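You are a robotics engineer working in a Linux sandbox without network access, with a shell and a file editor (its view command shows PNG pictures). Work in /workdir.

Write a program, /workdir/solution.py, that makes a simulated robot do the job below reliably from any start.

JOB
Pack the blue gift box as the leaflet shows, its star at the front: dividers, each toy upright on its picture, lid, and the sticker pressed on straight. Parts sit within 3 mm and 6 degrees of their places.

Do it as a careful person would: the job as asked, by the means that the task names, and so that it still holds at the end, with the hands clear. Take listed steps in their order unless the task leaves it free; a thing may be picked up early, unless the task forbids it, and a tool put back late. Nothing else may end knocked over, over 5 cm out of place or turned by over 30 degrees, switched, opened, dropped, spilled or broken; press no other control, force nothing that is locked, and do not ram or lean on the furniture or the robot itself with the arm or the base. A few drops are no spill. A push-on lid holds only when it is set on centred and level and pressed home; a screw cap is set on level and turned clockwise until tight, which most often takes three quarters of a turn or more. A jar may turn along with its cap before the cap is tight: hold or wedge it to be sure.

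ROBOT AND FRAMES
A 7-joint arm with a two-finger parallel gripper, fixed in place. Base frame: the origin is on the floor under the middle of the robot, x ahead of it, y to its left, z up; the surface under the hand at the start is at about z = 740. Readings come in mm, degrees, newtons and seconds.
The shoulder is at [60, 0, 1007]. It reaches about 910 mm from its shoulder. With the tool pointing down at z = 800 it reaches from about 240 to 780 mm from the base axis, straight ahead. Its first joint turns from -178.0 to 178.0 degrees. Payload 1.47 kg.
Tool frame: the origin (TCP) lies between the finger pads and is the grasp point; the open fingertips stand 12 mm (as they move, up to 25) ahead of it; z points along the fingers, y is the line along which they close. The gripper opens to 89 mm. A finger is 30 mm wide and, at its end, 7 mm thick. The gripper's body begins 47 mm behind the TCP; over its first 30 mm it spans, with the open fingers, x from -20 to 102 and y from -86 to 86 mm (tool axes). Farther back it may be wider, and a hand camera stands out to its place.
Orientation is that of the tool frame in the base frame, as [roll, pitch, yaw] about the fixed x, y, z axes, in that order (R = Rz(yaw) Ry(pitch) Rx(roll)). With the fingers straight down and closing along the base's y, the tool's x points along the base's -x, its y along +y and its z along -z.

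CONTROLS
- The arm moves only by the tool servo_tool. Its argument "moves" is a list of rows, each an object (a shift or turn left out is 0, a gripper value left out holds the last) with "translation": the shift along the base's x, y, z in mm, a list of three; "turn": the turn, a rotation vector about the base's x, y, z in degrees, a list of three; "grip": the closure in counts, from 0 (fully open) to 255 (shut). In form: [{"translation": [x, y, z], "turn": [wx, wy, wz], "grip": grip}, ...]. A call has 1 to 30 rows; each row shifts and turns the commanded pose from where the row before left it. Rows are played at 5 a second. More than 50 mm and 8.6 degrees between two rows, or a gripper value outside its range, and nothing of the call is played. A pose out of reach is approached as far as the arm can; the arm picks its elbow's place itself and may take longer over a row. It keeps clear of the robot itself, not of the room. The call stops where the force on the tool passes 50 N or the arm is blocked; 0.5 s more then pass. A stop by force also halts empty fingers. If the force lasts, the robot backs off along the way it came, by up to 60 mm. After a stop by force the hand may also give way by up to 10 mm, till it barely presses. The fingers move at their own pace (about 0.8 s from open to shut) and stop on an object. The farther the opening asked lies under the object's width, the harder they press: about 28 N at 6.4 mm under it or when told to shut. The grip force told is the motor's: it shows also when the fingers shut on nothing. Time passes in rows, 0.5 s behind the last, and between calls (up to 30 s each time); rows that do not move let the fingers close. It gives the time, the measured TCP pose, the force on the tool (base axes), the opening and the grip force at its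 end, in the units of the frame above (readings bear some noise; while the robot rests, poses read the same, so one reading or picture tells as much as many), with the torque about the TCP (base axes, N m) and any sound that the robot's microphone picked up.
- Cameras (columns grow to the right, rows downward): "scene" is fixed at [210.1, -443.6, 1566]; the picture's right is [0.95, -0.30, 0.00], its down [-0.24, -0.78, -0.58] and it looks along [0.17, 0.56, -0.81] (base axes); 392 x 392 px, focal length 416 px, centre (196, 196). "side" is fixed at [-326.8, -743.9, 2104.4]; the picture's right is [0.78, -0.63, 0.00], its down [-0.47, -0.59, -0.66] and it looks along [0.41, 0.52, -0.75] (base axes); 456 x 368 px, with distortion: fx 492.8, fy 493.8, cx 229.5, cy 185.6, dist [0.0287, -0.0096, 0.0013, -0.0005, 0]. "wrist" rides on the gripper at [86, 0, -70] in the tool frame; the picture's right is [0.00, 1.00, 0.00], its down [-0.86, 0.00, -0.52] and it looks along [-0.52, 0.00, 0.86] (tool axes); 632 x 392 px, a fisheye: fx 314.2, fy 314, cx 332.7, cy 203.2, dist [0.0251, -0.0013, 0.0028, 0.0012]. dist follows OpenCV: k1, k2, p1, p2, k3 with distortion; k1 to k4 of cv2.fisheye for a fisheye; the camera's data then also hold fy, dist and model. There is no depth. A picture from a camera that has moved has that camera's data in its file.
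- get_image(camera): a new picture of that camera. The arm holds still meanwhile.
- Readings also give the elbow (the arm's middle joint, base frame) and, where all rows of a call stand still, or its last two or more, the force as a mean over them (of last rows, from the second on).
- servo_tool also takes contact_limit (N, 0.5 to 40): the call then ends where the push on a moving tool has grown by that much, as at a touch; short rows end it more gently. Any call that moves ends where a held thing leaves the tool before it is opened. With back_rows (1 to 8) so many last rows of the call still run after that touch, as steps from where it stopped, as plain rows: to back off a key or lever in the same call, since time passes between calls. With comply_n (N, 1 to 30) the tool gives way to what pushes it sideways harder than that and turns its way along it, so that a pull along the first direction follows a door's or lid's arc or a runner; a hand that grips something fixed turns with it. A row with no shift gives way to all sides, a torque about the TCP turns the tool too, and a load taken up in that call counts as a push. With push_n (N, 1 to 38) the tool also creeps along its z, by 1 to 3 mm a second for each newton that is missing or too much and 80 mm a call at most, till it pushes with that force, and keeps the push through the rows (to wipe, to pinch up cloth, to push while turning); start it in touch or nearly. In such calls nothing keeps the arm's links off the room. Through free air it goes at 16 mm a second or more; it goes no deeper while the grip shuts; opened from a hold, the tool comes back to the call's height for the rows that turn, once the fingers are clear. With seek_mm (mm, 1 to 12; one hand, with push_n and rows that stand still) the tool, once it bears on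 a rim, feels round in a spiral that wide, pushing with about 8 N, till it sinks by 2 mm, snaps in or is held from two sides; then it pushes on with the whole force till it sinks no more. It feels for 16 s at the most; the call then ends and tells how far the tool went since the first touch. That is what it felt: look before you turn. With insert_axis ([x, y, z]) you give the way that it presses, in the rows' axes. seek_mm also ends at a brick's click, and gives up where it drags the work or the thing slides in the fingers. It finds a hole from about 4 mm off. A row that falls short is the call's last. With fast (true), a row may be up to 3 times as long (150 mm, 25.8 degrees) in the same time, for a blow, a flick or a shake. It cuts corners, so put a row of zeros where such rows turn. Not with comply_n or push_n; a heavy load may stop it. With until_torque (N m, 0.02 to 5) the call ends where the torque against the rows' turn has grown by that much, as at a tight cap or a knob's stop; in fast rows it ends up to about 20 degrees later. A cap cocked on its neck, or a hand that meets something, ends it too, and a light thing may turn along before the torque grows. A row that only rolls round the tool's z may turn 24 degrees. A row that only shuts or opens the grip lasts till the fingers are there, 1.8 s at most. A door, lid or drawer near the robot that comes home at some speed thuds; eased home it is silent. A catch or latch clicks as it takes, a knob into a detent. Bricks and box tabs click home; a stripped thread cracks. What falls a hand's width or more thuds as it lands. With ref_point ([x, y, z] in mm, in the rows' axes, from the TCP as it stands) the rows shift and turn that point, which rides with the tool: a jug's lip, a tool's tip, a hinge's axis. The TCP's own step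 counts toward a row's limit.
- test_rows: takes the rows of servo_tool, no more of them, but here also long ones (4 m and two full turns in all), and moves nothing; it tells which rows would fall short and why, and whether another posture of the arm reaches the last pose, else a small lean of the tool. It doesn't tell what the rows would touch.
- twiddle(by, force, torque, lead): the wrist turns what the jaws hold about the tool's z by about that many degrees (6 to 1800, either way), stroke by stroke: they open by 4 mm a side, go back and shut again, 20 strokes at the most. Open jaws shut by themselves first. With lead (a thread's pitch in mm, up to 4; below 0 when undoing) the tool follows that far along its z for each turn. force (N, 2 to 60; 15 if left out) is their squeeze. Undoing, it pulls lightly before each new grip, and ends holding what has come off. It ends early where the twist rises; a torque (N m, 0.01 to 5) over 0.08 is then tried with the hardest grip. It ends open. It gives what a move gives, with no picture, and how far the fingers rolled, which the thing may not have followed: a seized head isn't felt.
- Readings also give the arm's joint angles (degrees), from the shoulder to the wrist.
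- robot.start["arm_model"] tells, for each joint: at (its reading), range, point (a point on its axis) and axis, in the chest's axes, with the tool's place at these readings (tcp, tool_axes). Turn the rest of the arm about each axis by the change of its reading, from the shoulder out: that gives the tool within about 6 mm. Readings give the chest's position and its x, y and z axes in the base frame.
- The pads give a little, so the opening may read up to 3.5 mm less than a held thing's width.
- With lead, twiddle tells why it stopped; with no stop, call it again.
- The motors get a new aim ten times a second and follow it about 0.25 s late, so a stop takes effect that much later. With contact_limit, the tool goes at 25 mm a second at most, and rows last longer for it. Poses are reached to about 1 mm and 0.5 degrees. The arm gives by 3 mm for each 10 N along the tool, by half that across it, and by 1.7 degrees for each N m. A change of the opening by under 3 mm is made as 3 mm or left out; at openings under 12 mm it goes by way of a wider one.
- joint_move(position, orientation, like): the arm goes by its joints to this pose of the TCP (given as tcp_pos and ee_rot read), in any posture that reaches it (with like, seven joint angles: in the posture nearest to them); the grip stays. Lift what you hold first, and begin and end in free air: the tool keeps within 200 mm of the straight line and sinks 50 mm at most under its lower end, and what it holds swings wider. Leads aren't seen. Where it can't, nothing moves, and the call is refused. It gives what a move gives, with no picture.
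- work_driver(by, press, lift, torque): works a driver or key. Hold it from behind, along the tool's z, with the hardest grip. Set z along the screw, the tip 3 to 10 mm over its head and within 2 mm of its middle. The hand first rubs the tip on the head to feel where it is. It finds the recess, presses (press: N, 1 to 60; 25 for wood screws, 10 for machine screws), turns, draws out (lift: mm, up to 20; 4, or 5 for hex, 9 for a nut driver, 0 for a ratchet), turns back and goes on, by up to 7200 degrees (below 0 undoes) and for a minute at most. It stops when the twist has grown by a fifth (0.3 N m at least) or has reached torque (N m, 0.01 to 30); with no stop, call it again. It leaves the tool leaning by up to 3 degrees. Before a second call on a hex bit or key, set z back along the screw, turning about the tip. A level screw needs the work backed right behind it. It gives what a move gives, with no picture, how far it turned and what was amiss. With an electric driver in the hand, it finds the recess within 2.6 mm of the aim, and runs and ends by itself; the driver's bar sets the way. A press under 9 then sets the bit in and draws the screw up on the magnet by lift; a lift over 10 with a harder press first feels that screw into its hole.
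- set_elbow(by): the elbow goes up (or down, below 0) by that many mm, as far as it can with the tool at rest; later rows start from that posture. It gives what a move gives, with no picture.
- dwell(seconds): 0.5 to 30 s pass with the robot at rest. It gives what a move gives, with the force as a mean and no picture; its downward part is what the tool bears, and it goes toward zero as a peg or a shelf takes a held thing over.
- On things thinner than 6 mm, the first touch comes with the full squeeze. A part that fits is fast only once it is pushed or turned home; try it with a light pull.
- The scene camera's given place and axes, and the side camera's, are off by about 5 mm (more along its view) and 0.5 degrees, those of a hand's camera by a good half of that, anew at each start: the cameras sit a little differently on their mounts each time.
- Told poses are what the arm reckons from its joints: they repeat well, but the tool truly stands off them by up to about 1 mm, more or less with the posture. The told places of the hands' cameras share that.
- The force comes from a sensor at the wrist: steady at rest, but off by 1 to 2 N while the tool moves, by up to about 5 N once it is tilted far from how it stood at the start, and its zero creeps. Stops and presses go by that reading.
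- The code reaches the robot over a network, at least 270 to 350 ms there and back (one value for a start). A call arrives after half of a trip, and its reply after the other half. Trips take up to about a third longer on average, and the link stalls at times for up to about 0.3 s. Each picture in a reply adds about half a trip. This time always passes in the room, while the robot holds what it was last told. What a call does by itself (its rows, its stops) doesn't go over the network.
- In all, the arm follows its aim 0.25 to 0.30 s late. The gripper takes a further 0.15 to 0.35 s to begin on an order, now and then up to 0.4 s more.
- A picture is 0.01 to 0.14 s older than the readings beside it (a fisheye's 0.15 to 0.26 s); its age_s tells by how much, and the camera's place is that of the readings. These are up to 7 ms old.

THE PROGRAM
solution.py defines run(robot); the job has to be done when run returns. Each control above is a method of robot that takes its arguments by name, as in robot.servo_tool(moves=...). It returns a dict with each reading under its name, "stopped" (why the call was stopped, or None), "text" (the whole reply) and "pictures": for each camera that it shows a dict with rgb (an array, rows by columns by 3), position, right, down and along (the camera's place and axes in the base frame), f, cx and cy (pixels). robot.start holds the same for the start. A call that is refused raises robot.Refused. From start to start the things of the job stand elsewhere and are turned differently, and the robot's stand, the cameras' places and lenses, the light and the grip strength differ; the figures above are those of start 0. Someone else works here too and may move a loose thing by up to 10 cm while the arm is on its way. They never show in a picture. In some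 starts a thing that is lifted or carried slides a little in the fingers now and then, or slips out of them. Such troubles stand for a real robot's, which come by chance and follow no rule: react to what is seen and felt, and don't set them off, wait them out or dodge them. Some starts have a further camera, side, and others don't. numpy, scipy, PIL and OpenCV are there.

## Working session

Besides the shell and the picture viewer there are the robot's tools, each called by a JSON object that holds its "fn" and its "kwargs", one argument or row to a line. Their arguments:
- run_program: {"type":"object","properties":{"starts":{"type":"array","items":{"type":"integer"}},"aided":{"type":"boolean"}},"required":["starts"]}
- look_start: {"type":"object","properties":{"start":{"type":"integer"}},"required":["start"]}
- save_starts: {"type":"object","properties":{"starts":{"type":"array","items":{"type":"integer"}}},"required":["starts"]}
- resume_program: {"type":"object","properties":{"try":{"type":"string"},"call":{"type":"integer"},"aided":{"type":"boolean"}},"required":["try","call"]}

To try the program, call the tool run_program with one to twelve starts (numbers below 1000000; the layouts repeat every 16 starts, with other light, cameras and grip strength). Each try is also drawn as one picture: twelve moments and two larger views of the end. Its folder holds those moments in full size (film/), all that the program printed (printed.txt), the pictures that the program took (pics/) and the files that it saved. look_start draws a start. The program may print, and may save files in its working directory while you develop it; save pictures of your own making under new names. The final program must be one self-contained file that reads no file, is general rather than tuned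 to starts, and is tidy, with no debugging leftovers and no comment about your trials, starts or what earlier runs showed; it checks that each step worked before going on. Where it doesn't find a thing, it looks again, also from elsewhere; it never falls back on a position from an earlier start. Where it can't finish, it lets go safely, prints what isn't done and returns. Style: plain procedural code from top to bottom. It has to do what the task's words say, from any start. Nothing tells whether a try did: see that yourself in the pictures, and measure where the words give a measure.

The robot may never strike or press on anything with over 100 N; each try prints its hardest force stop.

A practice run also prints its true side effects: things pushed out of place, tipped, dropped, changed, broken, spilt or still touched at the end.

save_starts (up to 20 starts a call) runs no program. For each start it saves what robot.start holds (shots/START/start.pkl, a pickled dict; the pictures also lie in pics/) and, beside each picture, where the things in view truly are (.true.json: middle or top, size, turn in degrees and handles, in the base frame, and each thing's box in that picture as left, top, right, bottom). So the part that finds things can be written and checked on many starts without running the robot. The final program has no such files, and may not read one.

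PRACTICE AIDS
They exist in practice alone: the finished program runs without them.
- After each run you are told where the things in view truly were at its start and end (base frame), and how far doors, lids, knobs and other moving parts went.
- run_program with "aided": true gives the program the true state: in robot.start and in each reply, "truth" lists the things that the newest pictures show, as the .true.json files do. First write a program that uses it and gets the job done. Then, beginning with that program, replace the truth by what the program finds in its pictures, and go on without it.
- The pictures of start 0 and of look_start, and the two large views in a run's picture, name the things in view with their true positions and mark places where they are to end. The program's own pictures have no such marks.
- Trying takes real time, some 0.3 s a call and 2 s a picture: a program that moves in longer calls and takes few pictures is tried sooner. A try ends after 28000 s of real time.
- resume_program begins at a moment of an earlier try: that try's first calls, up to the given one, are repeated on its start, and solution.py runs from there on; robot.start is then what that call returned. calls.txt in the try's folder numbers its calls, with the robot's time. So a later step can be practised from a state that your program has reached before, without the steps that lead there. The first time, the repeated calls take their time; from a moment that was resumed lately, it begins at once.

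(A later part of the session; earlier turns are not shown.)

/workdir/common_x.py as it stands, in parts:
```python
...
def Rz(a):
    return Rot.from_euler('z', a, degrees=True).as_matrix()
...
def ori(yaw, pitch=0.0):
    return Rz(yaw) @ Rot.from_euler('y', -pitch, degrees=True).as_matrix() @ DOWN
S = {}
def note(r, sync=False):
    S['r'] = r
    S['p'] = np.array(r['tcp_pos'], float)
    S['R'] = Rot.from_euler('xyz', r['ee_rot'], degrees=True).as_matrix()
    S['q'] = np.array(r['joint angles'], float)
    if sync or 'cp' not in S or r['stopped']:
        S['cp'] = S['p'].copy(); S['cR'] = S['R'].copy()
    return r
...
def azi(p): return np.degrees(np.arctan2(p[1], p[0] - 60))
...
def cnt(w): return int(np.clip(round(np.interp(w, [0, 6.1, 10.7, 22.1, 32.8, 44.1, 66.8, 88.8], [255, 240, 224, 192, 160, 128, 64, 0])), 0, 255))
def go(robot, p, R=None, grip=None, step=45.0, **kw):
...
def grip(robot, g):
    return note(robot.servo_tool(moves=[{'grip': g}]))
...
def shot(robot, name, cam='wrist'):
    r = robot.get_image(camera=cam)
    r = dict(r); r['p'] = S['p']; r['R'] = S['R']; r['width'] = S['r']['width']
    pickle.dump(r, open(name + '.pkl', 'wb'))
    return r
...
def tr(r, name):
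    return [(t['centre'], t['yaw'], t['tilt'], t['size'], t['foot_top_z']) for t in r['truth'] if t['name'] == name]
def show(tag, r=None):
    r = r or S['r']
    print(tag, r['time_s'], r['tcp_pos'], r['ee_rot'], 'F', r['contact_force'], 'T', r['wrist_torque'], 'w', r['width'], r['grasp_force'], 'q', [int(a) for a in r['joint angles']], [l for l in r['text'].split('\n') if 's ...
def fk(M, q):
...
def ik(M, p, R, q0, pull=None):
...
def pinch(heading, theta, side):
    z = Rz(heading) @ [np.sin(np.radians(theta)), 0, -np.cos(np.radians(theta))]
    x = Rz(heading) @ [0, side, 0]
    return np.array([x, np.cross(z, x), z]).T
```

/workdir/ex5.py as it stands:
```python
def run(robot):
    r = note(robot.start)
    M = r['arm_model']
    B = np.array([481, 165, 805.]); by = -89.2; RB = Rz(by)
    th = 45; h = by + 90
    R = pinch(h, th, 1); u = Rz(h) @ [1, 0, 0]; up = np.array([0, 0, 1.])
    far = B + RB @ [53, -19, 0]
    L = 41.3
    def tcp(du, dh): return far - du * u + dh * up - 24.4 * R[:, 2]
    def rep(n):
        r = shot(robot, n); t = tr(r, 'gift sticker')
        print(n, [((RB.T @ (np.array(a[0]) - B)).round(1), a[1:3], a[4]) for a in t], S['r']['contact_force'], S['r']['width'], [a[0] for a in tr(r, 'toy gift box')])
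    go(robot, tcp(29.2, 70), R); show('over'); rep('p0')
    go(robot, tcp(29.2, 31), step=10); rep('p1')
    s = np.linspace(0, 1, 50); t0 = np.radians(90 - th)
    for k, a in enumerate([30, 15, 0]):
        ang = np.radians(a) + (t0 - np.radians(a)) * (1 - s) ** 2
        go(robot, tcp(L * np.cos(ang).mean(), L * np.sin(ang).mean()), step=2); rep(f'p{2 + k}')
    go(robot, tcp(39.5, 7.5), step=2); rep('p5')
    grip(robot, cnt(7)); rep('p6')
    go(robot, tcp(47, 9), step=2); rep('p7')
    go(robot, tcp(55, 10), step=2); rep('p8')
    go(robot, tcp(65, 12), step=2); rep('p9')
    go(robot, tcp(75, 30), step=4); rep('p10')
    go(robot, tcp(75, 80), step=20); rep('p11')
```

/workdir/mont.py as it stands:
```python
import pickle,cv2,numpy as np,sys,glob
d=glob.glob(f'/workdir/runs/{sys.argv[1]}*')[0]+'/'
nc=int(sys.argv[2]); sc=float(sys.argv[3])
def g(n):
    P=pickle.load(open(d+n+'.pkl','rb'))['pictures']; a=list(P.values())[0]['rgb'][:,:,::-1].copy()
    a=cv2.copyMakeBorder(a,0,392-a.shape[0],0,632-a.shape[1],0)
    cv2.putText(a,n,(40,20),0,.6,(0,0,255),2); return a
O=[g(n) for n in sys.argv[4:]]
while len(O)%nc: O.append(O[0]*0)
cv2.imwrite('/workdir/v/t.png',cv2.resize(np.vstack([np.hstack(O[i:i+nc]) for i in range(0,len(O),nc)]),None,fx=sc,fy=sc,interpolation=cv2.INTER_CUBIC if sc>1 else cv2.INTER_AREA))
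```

```bash
cd /workdir; cat >> common_x.py <<'E'
def postures(M, P, R):
    out = []
    for q5 in (-150, -100, -50, 0, 50, 100, 150):
        for q6 in (-35, 45):
            q0 = np.array([azi(P), 10, 0, 130, q5, q6, 0], float)
            Rq = fk(M, q0)[1]; x = Rq.T @ R[:, 0]
            q0[6] = np.degrees(np.arctan2(x[1], x[0]))
            q, e, pts = ik(M, P, R, q0)
            if e > .5: continue
            pp, RR, pts, axs = fk(M, q)
            J = np.c_[np.cross(axs, pp - pts), 300 * axs].T
            sv = np.linalg.svd(J)[1][-1]
            lo, hi = np.array(M['range']).T
            cost = max(0, q[3] - 145) + max(0, 70 - sv) + np.clip(30 - np.minimum(q - lo, hi - q), 0, None)[[0, 1, 2, 4, 5, 6]].sum() + max(0, 1240 - pts[3][2]) / 5 + abs(q[2]) / 10
            out.append((cost, q, sv))
    return sorted(out, key=lambda a: a[0])
def jump(robot, P, R, q):
    return note(robot.joint_move(position=list(map(float, P)), orientation=Rot.from_matrix(R).as_euler('xyz', degrees=True).tolist(), like=q.tolist()), True)
E
python3 - <<'E'
s=open('/workdir/ex5.py').read()
s=s.replace("    go(robot, tcp(29.2, 70), R); show('over'); rep('p0')","""    for c, q, sv in postures(M, tcp(40, 10), R)[:6]: print(round(c), q.round(), round(sv))
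    for c, q, sv in postures(M, tcp(40, 10), R):
        q = ik(M, tcp(29.2, 80), R, q)[0]
        try: jump(robot, tcp(29.2, 80), R, q)
        except robot.Refused as e: print('refused', e); continue
        show('jump')
        t = robot.test_rows(moves=[{'translation': (tcp(40, 7) - S['p']).tolist()}, {'translation': (-30 * u).tolist()}]); print(t)
        break
    go(robot, tcp(29.2, 70), R); show('over'); rep('p0')""").replace("S['r']['width'],","S['r']['width'], S['q'].round(),")
open('/workdir/ex5.py','w').write(s)
E
cat common_x.py ex5.py > solution.py
```

```text
(no output)
```

{"fn": "resume_program", "kwargs": {
  "try": "runs/006_start0",
  "call": 117,
  "aided": true
}}

```text
start 0: the program ran to its end; ended at 220 s after 37 calls; force stops 0; side effects: tb label is still touched; picture: runs/008_start0/film.png
truly, at the start (base frame, mm): toy gift box middle [479.0, 163.0, 771.0], turned -89.0 degrees; long divider middle [356.0, 451.0, 763.0], turned -77.0 degrees; short divider middle [323.0, 444.0, 763.0], turned -77.0 degrees; long divider middle [423.0, 466.0, 763.0], turned -77.0 degrees; short divider middle [390.0, 459.0, 763.0], turned -77.0 degrees; wooden skittle middle [333.0, -241.0, 766.0], turned -172.0 degrees; wooden tree middle [415.0, -26.0, 766.0], turned -120.0 degrees; wooden rocket middle [562.0, -111.0, 766.0], turned -168.0 degrees; wooden bell middle [590.0, 23.0, 766.0], turned 13.0 degrees; wooden lighthouse middle [356.0, 197.0, 766.0], turned 69.0 degrees; wooden toadstool middle [279.0, 25.0, 766.0], turned -101.0 degrees; wooden drum middle [290.0, 252.0, 763.0], turned -27.0 degrees; wooden cupcake middle [349.0, 280.0, 766.0], turned -160.0 degrees; wooden tower middle [391.0, -210.0, 766.0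], turned -69.0 degrees; ribboned lid middle [547.0, 405.0, 762.0], turned -90.0 degrees; gift sticker middle [610.0, -116.0, 816.0], turned -96.0 degrees
truly, at the end (base frame, mm): toy gift box middle [481.0, 165.0, 771.0], turned -89.0 degrees; wooden skittle middle [333.0, -241.0, 766.0], turned -172.0 degrees; wooden tree middle [415.0, -26.0, 766.0], turned -120.0 degrees; wooden rocket middle [562.0, -111.0, 766.0], turned -168.0 degrees; wooden bell middle [590.0, 23.0, 766.0], turned 13.0 degrees; wooden lighthouse middle [356.0, 197.0, 766.0], turned 69.0 degrees; wooden toadstool middle [279.0, 25.0, 766.0], turned -101.0 degrees; wooden drum middle [290.0, 252.0, 763.0], turned -27.0 degrees; wooden cupcake middle [349.0, 280.0, 766.0], turned -160.0 degrees; wooden tower middle [391.0, -210.0, 766.0], turned -69.0 degrees; ribboned lid middle [481.0, 165.0, 806.0], turned -89.0 degrees; gift sticker middle [431.0, 105.0, 929.0], turned -89.0 degrees; leaflet middle [750.0, 192.0, 873.0], turned -92.0 degrees; label feeder middle [664.0, -122.0, 777.0], turned -96.0 degrees; card block middle [372.0, 454.0, 747.0], turned 13.0 degrees
43.] 72
refused it found no way there; nothing moved
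refused it found no way there; nothing moved
refused it found no way there; nothing moved
refused it found no way there; nothing moved
refused it found no way there; nothing moved
refused it found no way there; nothing moved
refused it found no way there; nothing moved
refused it found no way there; nothing moved
refused it found no way there; nothing moved
refused it found no way there; nothing moved
refused it found no way there; nothing moved
refused it found no way there; nothing moved
refused it found no way there; nothing moved
over 194.0 [421.8, 102.8, 893.3] [135.4, -0.1, 90.7] F [1.4, -0.2, 1.2] T [0.03, 0.26, 0.03] w 0.4 23.2 q [-30, -33, 41, 173, -42, -17, -29] 
p0 [(array([ 59.5, -33.8,  61. ]), (-89.0, 47), [846.0, 887.0])] [1.4, -0.2, 1.2] 0.4 [-30. -34.  42. 174. -42. -17. -29.] [[481.0, 165.0, 771.0]]
p1 [(array([ 59.5, -33.8,  59. ]), (-89.0, 47), [843.0, 885.0])] [1.6, 0.0, 0.8] 0.4 [-32. -34.  44. 174. -42. -18. -29.] [[481.0, 165.0, 771.0]]
p2 [(array([ 59.5, -32.8,  59. ]), (-89.0, 47), [844.0, 885.0])] [1.5, -0.1, 0.9] 0.4 [-32. -34.  43. 174. -42. -18. -29.] [[481.0, 165.0, 771.0]]
p3 [(array([ 59.5, -32.8,  59. ]), (-89.0, 47), [844.0, 885.0])] [1.6, -0.1, 0.9] 0.4 [-32. -34.  43. 174. -42. -18. -29.] [[481.0, 165.0, 771.0]]
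p4 [(array([ 59.5, -32.8,  59. ]), (-89.0, 47), [844.0, 885.0])] [1.6, -0.3, 1.0] 0.4 [-32. -34.  43. 174. -42. -18. -29.] [[481.0, 165.0, 771.0]]
p5 [(array([ 59.5, -32.8,  59. ]), (-89.0, 47), [843.0, 885.0])] [1.4, -0.2, 0.9] 0.4 [-32. -34.  43. 174. -42. -18. -29.] [[481.0, 165.0, 771.0]]
p6 [(array([ 59.5, -35.8,  57. ]), (-89.0, 50), [840.0, 883.0])] [1.5, -0.1, 0.9] 5.7 [-32. -34.  43. 174. -42. -18. -29.] [[481.0, 165.0, 771.0]]
p7 [(array([ 59.5, -35.8,  57. ]), (-89.0, 49), [840.0, 883.0])] [1.5, -0.2, 1.1] 5.7 [-31. -34.  43. 174. -42. -18. -29.] [[481.0, 165.0, 771.0]]
p8 [(array([ 60.5, -37.8,  57. ]), (-89.0, 49), [840.0, 883.0])] [1.4, -0.2, 0.9] 5.7 [-31. -34.  43. 174. -42. -18. -29.] [[481.0, 165.0, 771.0]]
p9 [(array([ 59.5, -38.8,  57. ]), (-89.0, 50), [840.0, 883.0])] [1.4, -0.3, 0.8] 5.7 [-30. -34.  42. 174. -42. -18. -29.] [[481.0, 165.0, 771.0]]
p10 [(array([ 59.3, -49.8,  75. ]), (-89.0, 50), [859.0, 902.0])] [1.4, -0.2, 0.9] 5.7 [-12. -37.  24. 175. -48.  -8. -28.] [[481.0, 165.0, 771.0]]
p11 [(array([ 59.3, -50.8, 124. ]), (-89.0, 56), [906.0, 952.0])] [1.1, -0.2, 1.0] 5.7 [ 13. -45.   1. 172. -47.  12. -34.] [[481.0, 165.0, 771.0]]
```

```bash
cd /workdir; head -6 runs/008_start0/printed.txt; cat > ex6.py <<'E'
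def run(robot):
    r = note(robot.start)
    M = r['arm_model']
    B = np.array([481, 165, 805.]); by = -89.2; RB = Rz(by)
    far = B + RB @ [53, -19, 0]
    h = by + 90; u = Rz(h) @ [1, 0, 0]; up = np.array([0, 0, 1.])
    go(robot, [560, 0, 980]); show('up')
    for th in (45, 35, 25):
        R = pinch(h, th, 1)
        P = far - 40 * u + 7 * up - 24.4 * R[:, 2]
        t = robot.test_rows(moves=[{'translation': (P - S['p']).tolist(), 'turn': Rot.from_matrix(R @ S['R'].T).as_rotvec(degrees=True).tolist()}]); print(th, t)
    for th in (45, 35):
      R = pinch(h, th, 1)
      P = far - 40 * u + 7 * up - 24.4 * R[:, 2]
      for c, q, sv in postures(M, P, R)[:7]:
        q1 = ik(M, P + 90 * up, R, q)[0]
        print(th, round(c), q.round(), q1.round(), round(sv))
        try: jump(robot, P + 90 * up, R, q1)
        except robot.Refused as e: print('   refused', e); continue
        print('   ', S['q'])
        t = robot.test_rows(moves=[{'translation': (P - S['p']).tolist()}, {'translation': (-30 * u).tolist()}]); print('   ', t['text'])
E
cat common_x.py ex6.py > solution.py
```

```text
34 [  16.  -13.    2.  162. -136.   17.   59.] 53
34 [   8.  -13.   10.  161. -137.   16.   62.] 53
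34 [  26.  -14.   -9.  162. -134.   18.   56.] 54
36 [  38.  -15.  -22.  163. -132.   21.   51.] 55
45 [ 23.   5.  20. 174.  44. -46. -93.] 56
46 [-44. -31.  82. 155. 172.   6. 143.] 72
```

{"fn": "resume_program", "kwargs": {
  "try": "runs/006_start0",
  "call": 117
}}

```text
start 0: the program ran to its end; ended at 212 s after 27 calls; force stops 0; side effects: tb label is still touched; picture: runs/009_start0/film.png
truly, at the start (base frame, mm): toy gift box middle [479.0, 163.0, 771.0], turned -89.0 degrees; long divider middle [356.0, 451.0, 763.0], turned -77.0 degrees; short divider middle [323.0, 444.0, 763.0], turned -77.0 degrees; long divider middle [423.0, 466.0, 763.0], turned -77.0 degrees; short divider middle [390.0, 459.0, 763.0], turned -77.0 degrees; wooden skittle middle [333.0, -241.0, 766.0], turned -172.0 degrees; wooden tree middle [415.0, -26.0, 766.0], turned -120.0 degrees; wooden rocket middle [562.0, -111.0, 766.0], turned -168.0 degrees; wooden bell middle [590.0, 23.0, 766.0], turned 13.0 degrees; wooden lighthouse middle [356.0, 197.0, 766.0], turned 69.0 degrees; wooden toadstool middle [279.0, 25.0, 766.0], turned -101.0 degrees; wooden drum middle [290.0, 252.0, 763.0], turned -27.0 degrees; wooden cupcake middle [349.0, 280.0, 766.0], turned -160.0 degrees; wooden tower middle [391.0, -210.0, 766.0], turned -69.0 degrees; ribboned lid middle [547.0, 405.0, 762.0], turned -90.0 degrees; gift sticker middle [610.0, -116.0, 816.0], turned -96.0 degrees
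truly, at the end (base frame, mm): toy gift box middle [481.0, 165.0, 771.0], turned -89.0 degrees; wooden skittle middle [333.0, -241.0, 766.0], turned -172.0 degrees; wooden tree middle [415.0, -26.0, 766.0], turned -120.0 degrees; wooden rocket middle [562.0, -111.0, 766.0], turned -168.0 degrees; wooden bell middle [590.0, 23.0, 766.0], turned 13.0 degrees; wooden lighthouse middle [356.0, 197.0, 766.0], turned 69.0 degrees; wooden toadstool middle [279.0, 25.0, 766.0], turned -101.0 degrees; wooden drum middle [290.0, 252.0, 763.0], turned -27.0 degrees; wooden cupcake middle [349.0, 280.0, 766.0], turned -160.0 degrees; wooden tower middle [391.0, -210.0, 766.0], turned -69.0 degrees; ribboned lid middle [481.0, 165.0, 806.0], turned -89.0 degrees; gift sticker middle [431.0, 115.0, 891.0], turned -89.0 degrees; leaflet middle [750.0, 192.0, 873.0], turned -92.0 degrees; label feeder middle [664.0, -122.0, 777.0], turned -96.0 degrees; card block middle [372.0, 454.0, 747.0], turned 13.0 degrees
 -12, -19, 145, -61, 2, -32] 
45 {'stopped': None, 'text': 'every row is in reach', 'every row is in reach': '', 'pictures': {}}
35 {'stopped': None, 'text': 'every row is in reach', 'every row is in reach': '', 'pictures': {}}
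25 {'stopped': None, 'text': 'every row is in reach', 'every row is in reach': '', 'pictures': {}}
45 33 [  16.  -13.    2.  162. -136.   17.   60.] [ 23. -35. -11. 169. -87.  14.   1.] 54
    [ 22.9 -35.2 -11.2 168.8 -86.5  13.5   0.9]
    every row is in reach
45 33 [   9.  -13.    9.  161. -138.   16.   63.] [ -23.  -34.   35.  155. -136.  -12.   65.] 54
   refused it found no way there; nothing moved
45 33 [  26.  -13.   -8.  162. -135.   19.   57.] [ 29. -36. -17. 169. -88.  17.   2.] 55
    [ 27.  -35.7 -14.8 168.7 -88.   16.    1.8]
    every row is in reach
45 35 [  38.  -14.  -21.  163. -133.   21.   53.] [ 37. -38. -24. 169. -90.  22.   2.] 55
    [ 35.4 -37.4 -22.3 168.6 -89.9  21.    2. ]
    every row is in reach
45 43 [ 21.   7.  21. 174.  43. -47. -92.] [  35.  -18.   16.  164.   94.  -28. -142.] 57
    [ 12.3 -34.7  -1.4 169.1 -83.7   8.    0.3]
    every row is in reach
45 44 [ 27.   6.  15. 174.  43. -46. -92.] [  39.  -18.   11.  164.   93.  -29. -142.] 56
   refused it found no way there; nothing moved
45 45 [ 31.   6.  11. 174.  43. -46. -91.] [  42.  -18.    8.  164.   93.  -30. -142.] 55
   refused it found no way there; nothing moved
35 53 [  26.  -12.  -16.  160. -111.    9.   27.] [ 45. -38. -29. 165. -66.  29. -21.] 34
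    [ 43.  -37.5 -27.5 165.3 -64.5  27.4 -21.8]
    every row is in reach
35 53 [  17.  -11.   -7.  159. -112.    7.   29.] [ 41. -37. -26. 166. -64.  27. -22.] 31
    [ 41.2 -37.1 -25.8 165.5 -63.3  26.4 -22.5]
    every row is in reach
35 54 [  11.  -11.   -0.  159. -113.    6.   31.] [ 39. -37. -24. 166. -62.  25. -23.] 30
    [ 39.5 -36.6 -24.3 165.7 -62.   25.5 -23.3]
    every row is in reach
35 54 [   8.  -11.    3.  159. -114.    6.   32.] [ 38. -37. -23. 166. -61.  25. -24.] 30
    [ 37.8 -36.3 -22.7 165.8 -60.8  24.6 -24.2]
    every row is in reach
35 56 [  -2.  -11.   13.  158. -115.    4.   35.] [ 35. -36. -20. 166. -59.  23. -26.] 28
    [ 36.5 -36.  -21.4 166.  -59.7  23.9 -24.9]
    every row is in reach
35 58 [ -45.  -27.   88.  157.  119.    2. -161.] [  70.  -17.  -25.  149.  118.  -35. -172.] 48
   refused it found no way there; nothing moved
35 62 [-51. -17.  79. 147. 172.  -5. 130.] [-14. -19.  40. 141. 172. -22. 123.] 45
   refused it found no way there; nothing moved
```

```bash
cd /workdir; cat runs/009_start0/printed.txt | cut -c1-600
```

```text
up 187.8 [559.4, -0.4, 979.9] [134.9, 0.0, 83.9] F [1.4, -0.5, 1.4] T [0.06, 0.28, 0.02] w 0.4 23.2 q [12, -12, -19, 145, -61, 2, -32] 
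45 {'stopped': None, 'text': 'every row is in reach', 'every row is in reach': '', 'pictures': {}}
35 {'stopped': None, 'text': 'every row is in reach', 'every row is in reach': '', 'pictures': {}}
25 {'stopped': None, 'text': 'every row is in reach', 'every row is in reach': '', 'pictures': {}}
45 33 [  16.  -13.    2.  162. -136.   17.   60.] [ 23. -35. -11. 169. -87.  14.   1.] 54
    [ 22.9 -35.2 -11.2 168.8 -86.5  13.5   0.9]
    every row is in reach
45 33 [   9.  -13.    9.  161. -138.   16.   63.] [ -23.  -34.   35.  155. -136.  -12.   65.] 54
   refused it found no way there; nothing moved
45 33 [  26.  -13.   -8.  162. -135.   19.   57.] [ 29. -36. -17. 169. -88.  17.   2.] 55
    [ 27.  -35.7 -14.8 168.7 -88.   16.    1.8]
    every row is in reach
45 35 [  38.  -14.  -21.  163. -133.   21.   53.] [ 37. -38. -24. 169. -90.  22.   2.] 55
    [ 35.4 -37.4 -22.3 168.6 -89.9  21.    2. ]
    every row is in reach
45 43 [ 21.   7.  21. 174.  43. -47. -92.] [  35.  -18.   16.  164.   94.  -28. -142.] 57
    [ 12.3 -34.7  -1.4 169.1 -83.7   8.    0.3]
    every row is in reach
45 44 [ 27.   6.  15. 174.  43. -46. -92.] [  39.  -18.   11.  164.   93.  -29. -142.] 56
   refused it found no way there; nothing moved
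45 45 [ 31.   6.  11. 174.  43. -46. -91.] [  42.  -18.    8.  164.   93.  -30. -142.] 55
   refused it found no way there; nothing moved
35 53 [  26.  -12.  -16.  160. -111.    9.   27.] [ 45. -38. -29. 165. -66.  29. -21.] 34
    [ 43.  -37.5 -27.5 165.3 -64.5  27.4 -21.8]
    every row is in reach
35 53 [  17.  -11.   -7.  159. -112.    7.   29.] [ 41. -37. -26. 166. -64.  27. -22.] 31
    [ 41.2 -37.1 -25.8 165.5 -63.3  26.4 -22.5]
    every row is in reach
35 54 [  11.  -11.   -0.  159. -113.    6.   31.] [ 39. -37. -24. 166. -62.  25. -23.] 30
    [ 39.5 -36.6 -24.3 165.7 -62.   25.5 -23.3]
    every row is in reach
35 54 [   8.  -11.    3.  159. -114.    6.   32.] [ 38. -37. -23. 166. -61.  25. -24.] 30
    [ 37.8 -36.3 -22.7 165.8 -60.8  24.6 -24.2]
    every row is in reach
35 56 [  -2.  -11.   13.  158. -115.    4.   35.] [ 35. -36. -20. 166. -59.  23. -26.] 28
    [ 36.5 -36.  -21.4 166.  -59.7  23.9 -24.9]
    every row is in reach
35 58 [ -45.  -27.   88.  157.  119.    2. -161.] [  70.  -17.  -25.  149.  118.  -35. -172.] 48
   refused it found no way there; nothing moved
35 62 [-51. -17.  79. 147. 172.  -5. 130.] [-14. -19.  40. 141. 172. -22. 123.] 45
   refused it found no way there; nothing moved
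```

```bash
cd /workdir; cat > ex5.py <<'E'
def run(robot):
    r = note(robot.start)
    M = r['arm_model']
    B = np.array([481, 165, 805.]); by = -89.2; RB = Rz(by)
    th = 10; h = by + 90
    R = pinch(h, th, 1); u = Rz(h) @ [1, 0, 0]; up = np.array([0, 0, 1.])
    far = B + RB @ [53, -19, 0]
    L = 41.3
    def tcp(du, dh): return far - du * u + dh * up - 24.4 * R[:, 2]
    def rep(n):
        r = shot(robot, n); t = tr(r, 'gift sticker')
        print(n, [((RB.T @ (np.array(a[0]) - B)).round(1), a[1:3], a[4]) for a in t], S['r']['contact_force'], S['r']['width'], S['q'].round(), [a[0] for a in tr(r, 'toy gift box')])
    s = np.linspace(0, 1, 50); t0 = np.radians(90 - th)
    go(robot, S['cp'], R)
    go(robot, tcp(L * np.cos(t0), 80), R); show('over')
    go(robot, tcp(L * np.cos(t0), L * np.sin(t0) + 2), step=10); rep('p1')
    for k, a in enumerate([65, 45, 20, 0]):
        ang = np.radians(a) + (t0 - np.radians(a)) * (1 - s) ** 2
        go(robot, tcp(L * np.cos(ang).mean(), L * np.sin(ang).mean()), step=2); rep(f'p{2 + k}')
    ang = t0 * (1 - s) ** 2; l = 7 / np.sin(ang).mean(); du = L - l + l * np.cos(ang).mean(); print(du)
    go(robot, tcp(du, 7), step=2); rep('p6')
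    grip(robot, cnt(7)); rep('p7')
    go(robot, tcp(45, 5), step=2); rep('p8')
    go(robot, tcp(55, 5), step=2); rep('p9')
    go(robot, tcp(70, 5), step=2); rep('p10')
    go(robot, tcp(75, 60), step=10); rep('p11')
    go(robot, [420, 0, 900], ori(-90))
    for p in ([300, -20, 850], [279, -40, 850], [263, -64, 850], [263, -64, 803], [240, -64, 803], [240, -64, 900], [400, -64, 900], [500, 100, 900]):
        go(robot, p); show(str(p))
E
cat common_x.py ex5.py > solution.py
```

```text
(no output)
```

{"fn": "resume_program", "kwargs": {
  "try": "runs/006_start0",
  "call": 117,
  "aided": true
}}

```text
start 0: the program ran to its end; ended at 233 s after 33 calls; force stops 0; side effects: none; picture: runs/010_start0/film.png
truly, at the start (base frame, mm): toy gift box middle [479.0, 163.0, 771.0], turned -89.0 degrees; long divider middle [356.0, 451.0, 763.0], turned -77.0 degrees; short divider middle [323.0, 444.0, 763.0], turned -77.0 degrees; long divider middle [423.0, 466.0, 763.0], turned -77.0 degrees; short divider middle [390.0, 459.0, 763.0], turned -77.0 degrees; wooden skittle middle [333.0, -241.0, 766.0], turned -172.0 degrees; wooden tree middle [415.0, -26.0, 766.0], turned -120.0 degrees; wooden rocket middle [562.0, -111.0, 766.0], turned -168.0 degrees; wooden bell middle [590.0, 23.0, 766.0], turned 13.0 degrees; wooden lighthouse middle [356.0, 197.0, 766.0], turned 69.0 degrees; wooden toadstool middle [279.0, 25.0, 766.0], turned -101.0 degrees; wooden drum middle [290.0, 252.0, 763.0], turned -27.0 degrees; wooden cupcake middle [349.0, 280.0, 766.0], turned -160.0 degrees; wooden tower middle [391.0, -210.0, 766.0], turned -69.0 degrees; ribboned lid middle [547.0, 405.0, 762.0], turned -90.0 degrees; gift sticker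 middle [610.0, -116.0, 816.0], turned -96.0 degrees
truly, at the end (base frame, mm): toy gift box middle [479.0, 164.0, 771.0], turned -89.0 degrees; wooden skittle middle [333.0, -241.0, 766.0], turned -172.0 degrees; wooden tree middle [415.0, -26.0, 766.0], turned -120.0 degrees; wooden rocket middle [562.0, -111.0, 766.0], turned -168.0 degrees; wooden bell middle [590.0, 23.0, 766.0], turned 13.0 degrees; wooden lighthouse middle [356.0, 197.0, 766.0], turned 69.0 degrees; wooden toadstool middle [279.0, 25.0, 766.0], turned -101.0 degrees; wooden drum middle [290.0, 252.0, 763.0], turned -27.0 degrees; wooden cupcake middle [349.0, 280.0, 766.0], turned -160.0 degrees; wooden tower middle [391.0, -210.0, 766.0], turned -69.0 degrees; ribboned lid middle [479.0, 164.0, 807.0], turned -89.0 degrees; gift sticker middle [436.0, 112.0, 806.0], turned -89.0 degrees; leaflet middle [750.0, 192.0, 873.0], turned -92.0 degrees; label feeder middle [664.0, -122.0, 777.0], turned -96.0 degrees; card block middle [372.0, 454.0, 747.0], turned 13.0 degrees
5.0, 771.0]]
p4 [(array([ 52.5, -33.7,  19. ]), (-89.0, 43), [805.0, 843.0])] [0.3, -0.3, 0.2] 0.4 [-103.   21.  119.  150.  -37.   36.  -46.] [[481.0, 165.0, 771.0]]
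p5 [(array([ 52.5, -35.7,  14. ]), (-89.0, 29), [805.0, 834.0])] [0.3, -0.2, 0.2] 0.4 [-103.   20.  118.  152.  -38.   34.  -45.] [[481.0, 165.0, 771.0]]
38.148230132646034
p6 [(array([ 52.5, -38.7,  10. ]), (-89.0, 0), [805.0, 824.0])] [1.4, -0.6, 0.8] 0.4 [-102.   19.  116.  153.  -38.   31.  -45.] [[479.0, 164.0, 771.0]]
p7 [(array([ 52.5, -39.7,   9. ]), (-89.0, 0), [805.0, 823.0])] [0.0, -0.1, 0.2] 6.7 [-102.   19.  116.  153.  -38.   31.  -45.] [[479.0, 164.0, 771.0]]
p8 [(array([ 52.4, -42.7,   7. ]), (-89.0, 0), [805.0, 820.0])] [0.2, -0.3, 0.4] 6.7 [-103.   20.  118.  154.  -40.   31.  -43.] [[479.0, 164.0, 771.0]]
p9 [(array([ 52.4, -45.7,   1. ]), (-89.0, 0), [805.0, 806.0])] [0.1, -0.2, 0.1] 6.7 [-105.   22.  120.  155.  -42.   32.  -41.] [[479.0, 164.0, 771.0]]
p10 [(array([ 52.4, -45.7,   1. ]), (-89.0, 0), [805.0, 806.0])] [0.0, -0.3, 0.1] 6.7 [-108.   25.  123.  158.  -44.   34.  -38.] [[479.0, 164.0, 771.0]]
p11 [(array([ 52.4, -45.7,   1. ]), (-89.0, 0), [805.0, 806.0])] [0.2, -0.1, 0.0] 6.7 [-112.   37.  131.  155.  -42.   49.  -39.] [[479.0, 164.0, 771.0]]
[300, -20, 850] 221.3 [300.4, -19.8, 849.2] [-179.9, -0.2, 90.2] F [-0.5, 0.0, 0.0] T [0.0, -0.08, -0.01] w 6.7 0.0 q [-137, 55, 127, 167, -46, 64, -59] 
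[279, -40, 850] 222.4 [280.1, -39.6, 849.5] [-179.7, -0.3, 90.2] F [-0.1, -0.2, 0.0] T [0.03, -0.02, -0.01] w 6.7 0.0 q [-144, 62, 127, 169, -48, 69, -63] 
[263, -64, 850] 223.6 [263.5, -63.5, 849.3] [-179.7, -0.3, 90.2] F [-0.4, 0.1, -0.2] T [-0.01, -0.04, -0.02] w 6.7 0.0 q [-150, 68, 126, 171, -50, 73, -68] 
[263, -64, 803] 225.6 [263.9, -63.9, 815.0] [-179.7, -0.2, 90.2] F [0.0, -0.1, 0.2] T [0.01, 0.0, -0.01] w 6.7 0.0 q [-173, 43, 146, 176, -31, 47, -86] 
[240, -64, 803] 226.7 [263.9, -63.8, 815.1] [-179.7, -0.2, 90.2] F [0.1, -0.1, -0.1] T [0.01, 0.02, -0.01] w 6.7 0.1 q [-173, 43, 146, 176, -31, 47, -86] 
[240, -64, 900] 228.2 [263.7, -63.3, 911.1] [-179.9, -0.2, 90.2] F [-0.1, -0.3, 0.0] T [0.04, -0.02, 0.0] w 6.7 0.1 q [-158, 64, 145, 165, -31, 77, -77] 
[400, -64, 900] 230.8 [422.8, -63.6, 911.1] [-179.7, -0.2, 90.2] F [-0.4, 0.1, 0.1] T [-0.02, -0.06, -0.01] w 6.7 0.0 q [-129, 28, 122, 141, -27, 58, -77] 
[500, 100, 900] 232.8 [524.0, 100.7, 911.3] [-179.6, -0.1, 90.2] F [0.0, -0.1, 0.3] T [0.02, -0.04, -0.01] w 6.7 0.1 q [-106, -10, 116, 120, 11, 55, -86]
```

```bash
cd /workdir; head -8 runs/010_start0/printed.txt; python3 mont.py 010 3 0.85 p1 p2 p4 p5 p6 p7 p8 p9 p11
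```

```text
over 190.5 [450.9, 111.2, 908.4] [170.1, -0.1, 90.8] F [0.2, -0.2, 0.3] T [0.04, 0.06, 0.01] w 0.4 23.4 q [-103, 25, 122, 142, -34, 46, -48] 
p1 [(array([ 52.7, -23.7,  28. ]), (-89.0, 80), [805.0, 861.0])] [0.2, -0.2, 0.2] 0.4 [-100.   20.  116.  146.  -34.   39.  -49.] [[481.0, 165.0, 771.0]]
p2 [(array([ 52.7, -24.7,  26. ]), (-89.0, 55), [805.0, 857.0])] [0.1, -0.2, 0.3] 0.4 [-101.   21.  116.  147.  -36.   38.  -48.] [[481.0, 165.0, 771.0]]
p3 [(array([ 52.6, -28.7,  23. ]), (-89.0, 57), [805.0, 851.0])] [0.4, -0.3, 0.1] 0.4 [-102.   22.  117.  148.  -37.   38.  -46.] [[481.0, 165.0, 771.0]]
p4 [(array([ 52.5, -33.7,  19. ]), (-89.0, 43), [805.0, 843.0])] [0.3, -0.3, 0.2] 0.4 [-103.   21.  119.  150.  -37.   36.  -46.] [[481.0, 165.0, 771.0]]
p5 [(array([ 52.5, -35.7,  14. ]), (-89.0, 29), [805.0, 834.0])] [0.3, -0.2, 0.2] 0.4 [-103.   20.  118.  152.  -38.   34.  -45.] [[481.0, 165.0, 771.0]]
38.148230132646034
p6 [(array([ 52.5, -38.7,  10. ]), (-89.0, 0), [805.0, 824.0])] [1.4, -0.6, 0.8] 0.4 [-102.   19.  116.  153.  -38.   31.  -45.] [[479.0, 164.0, 771.0]]
```

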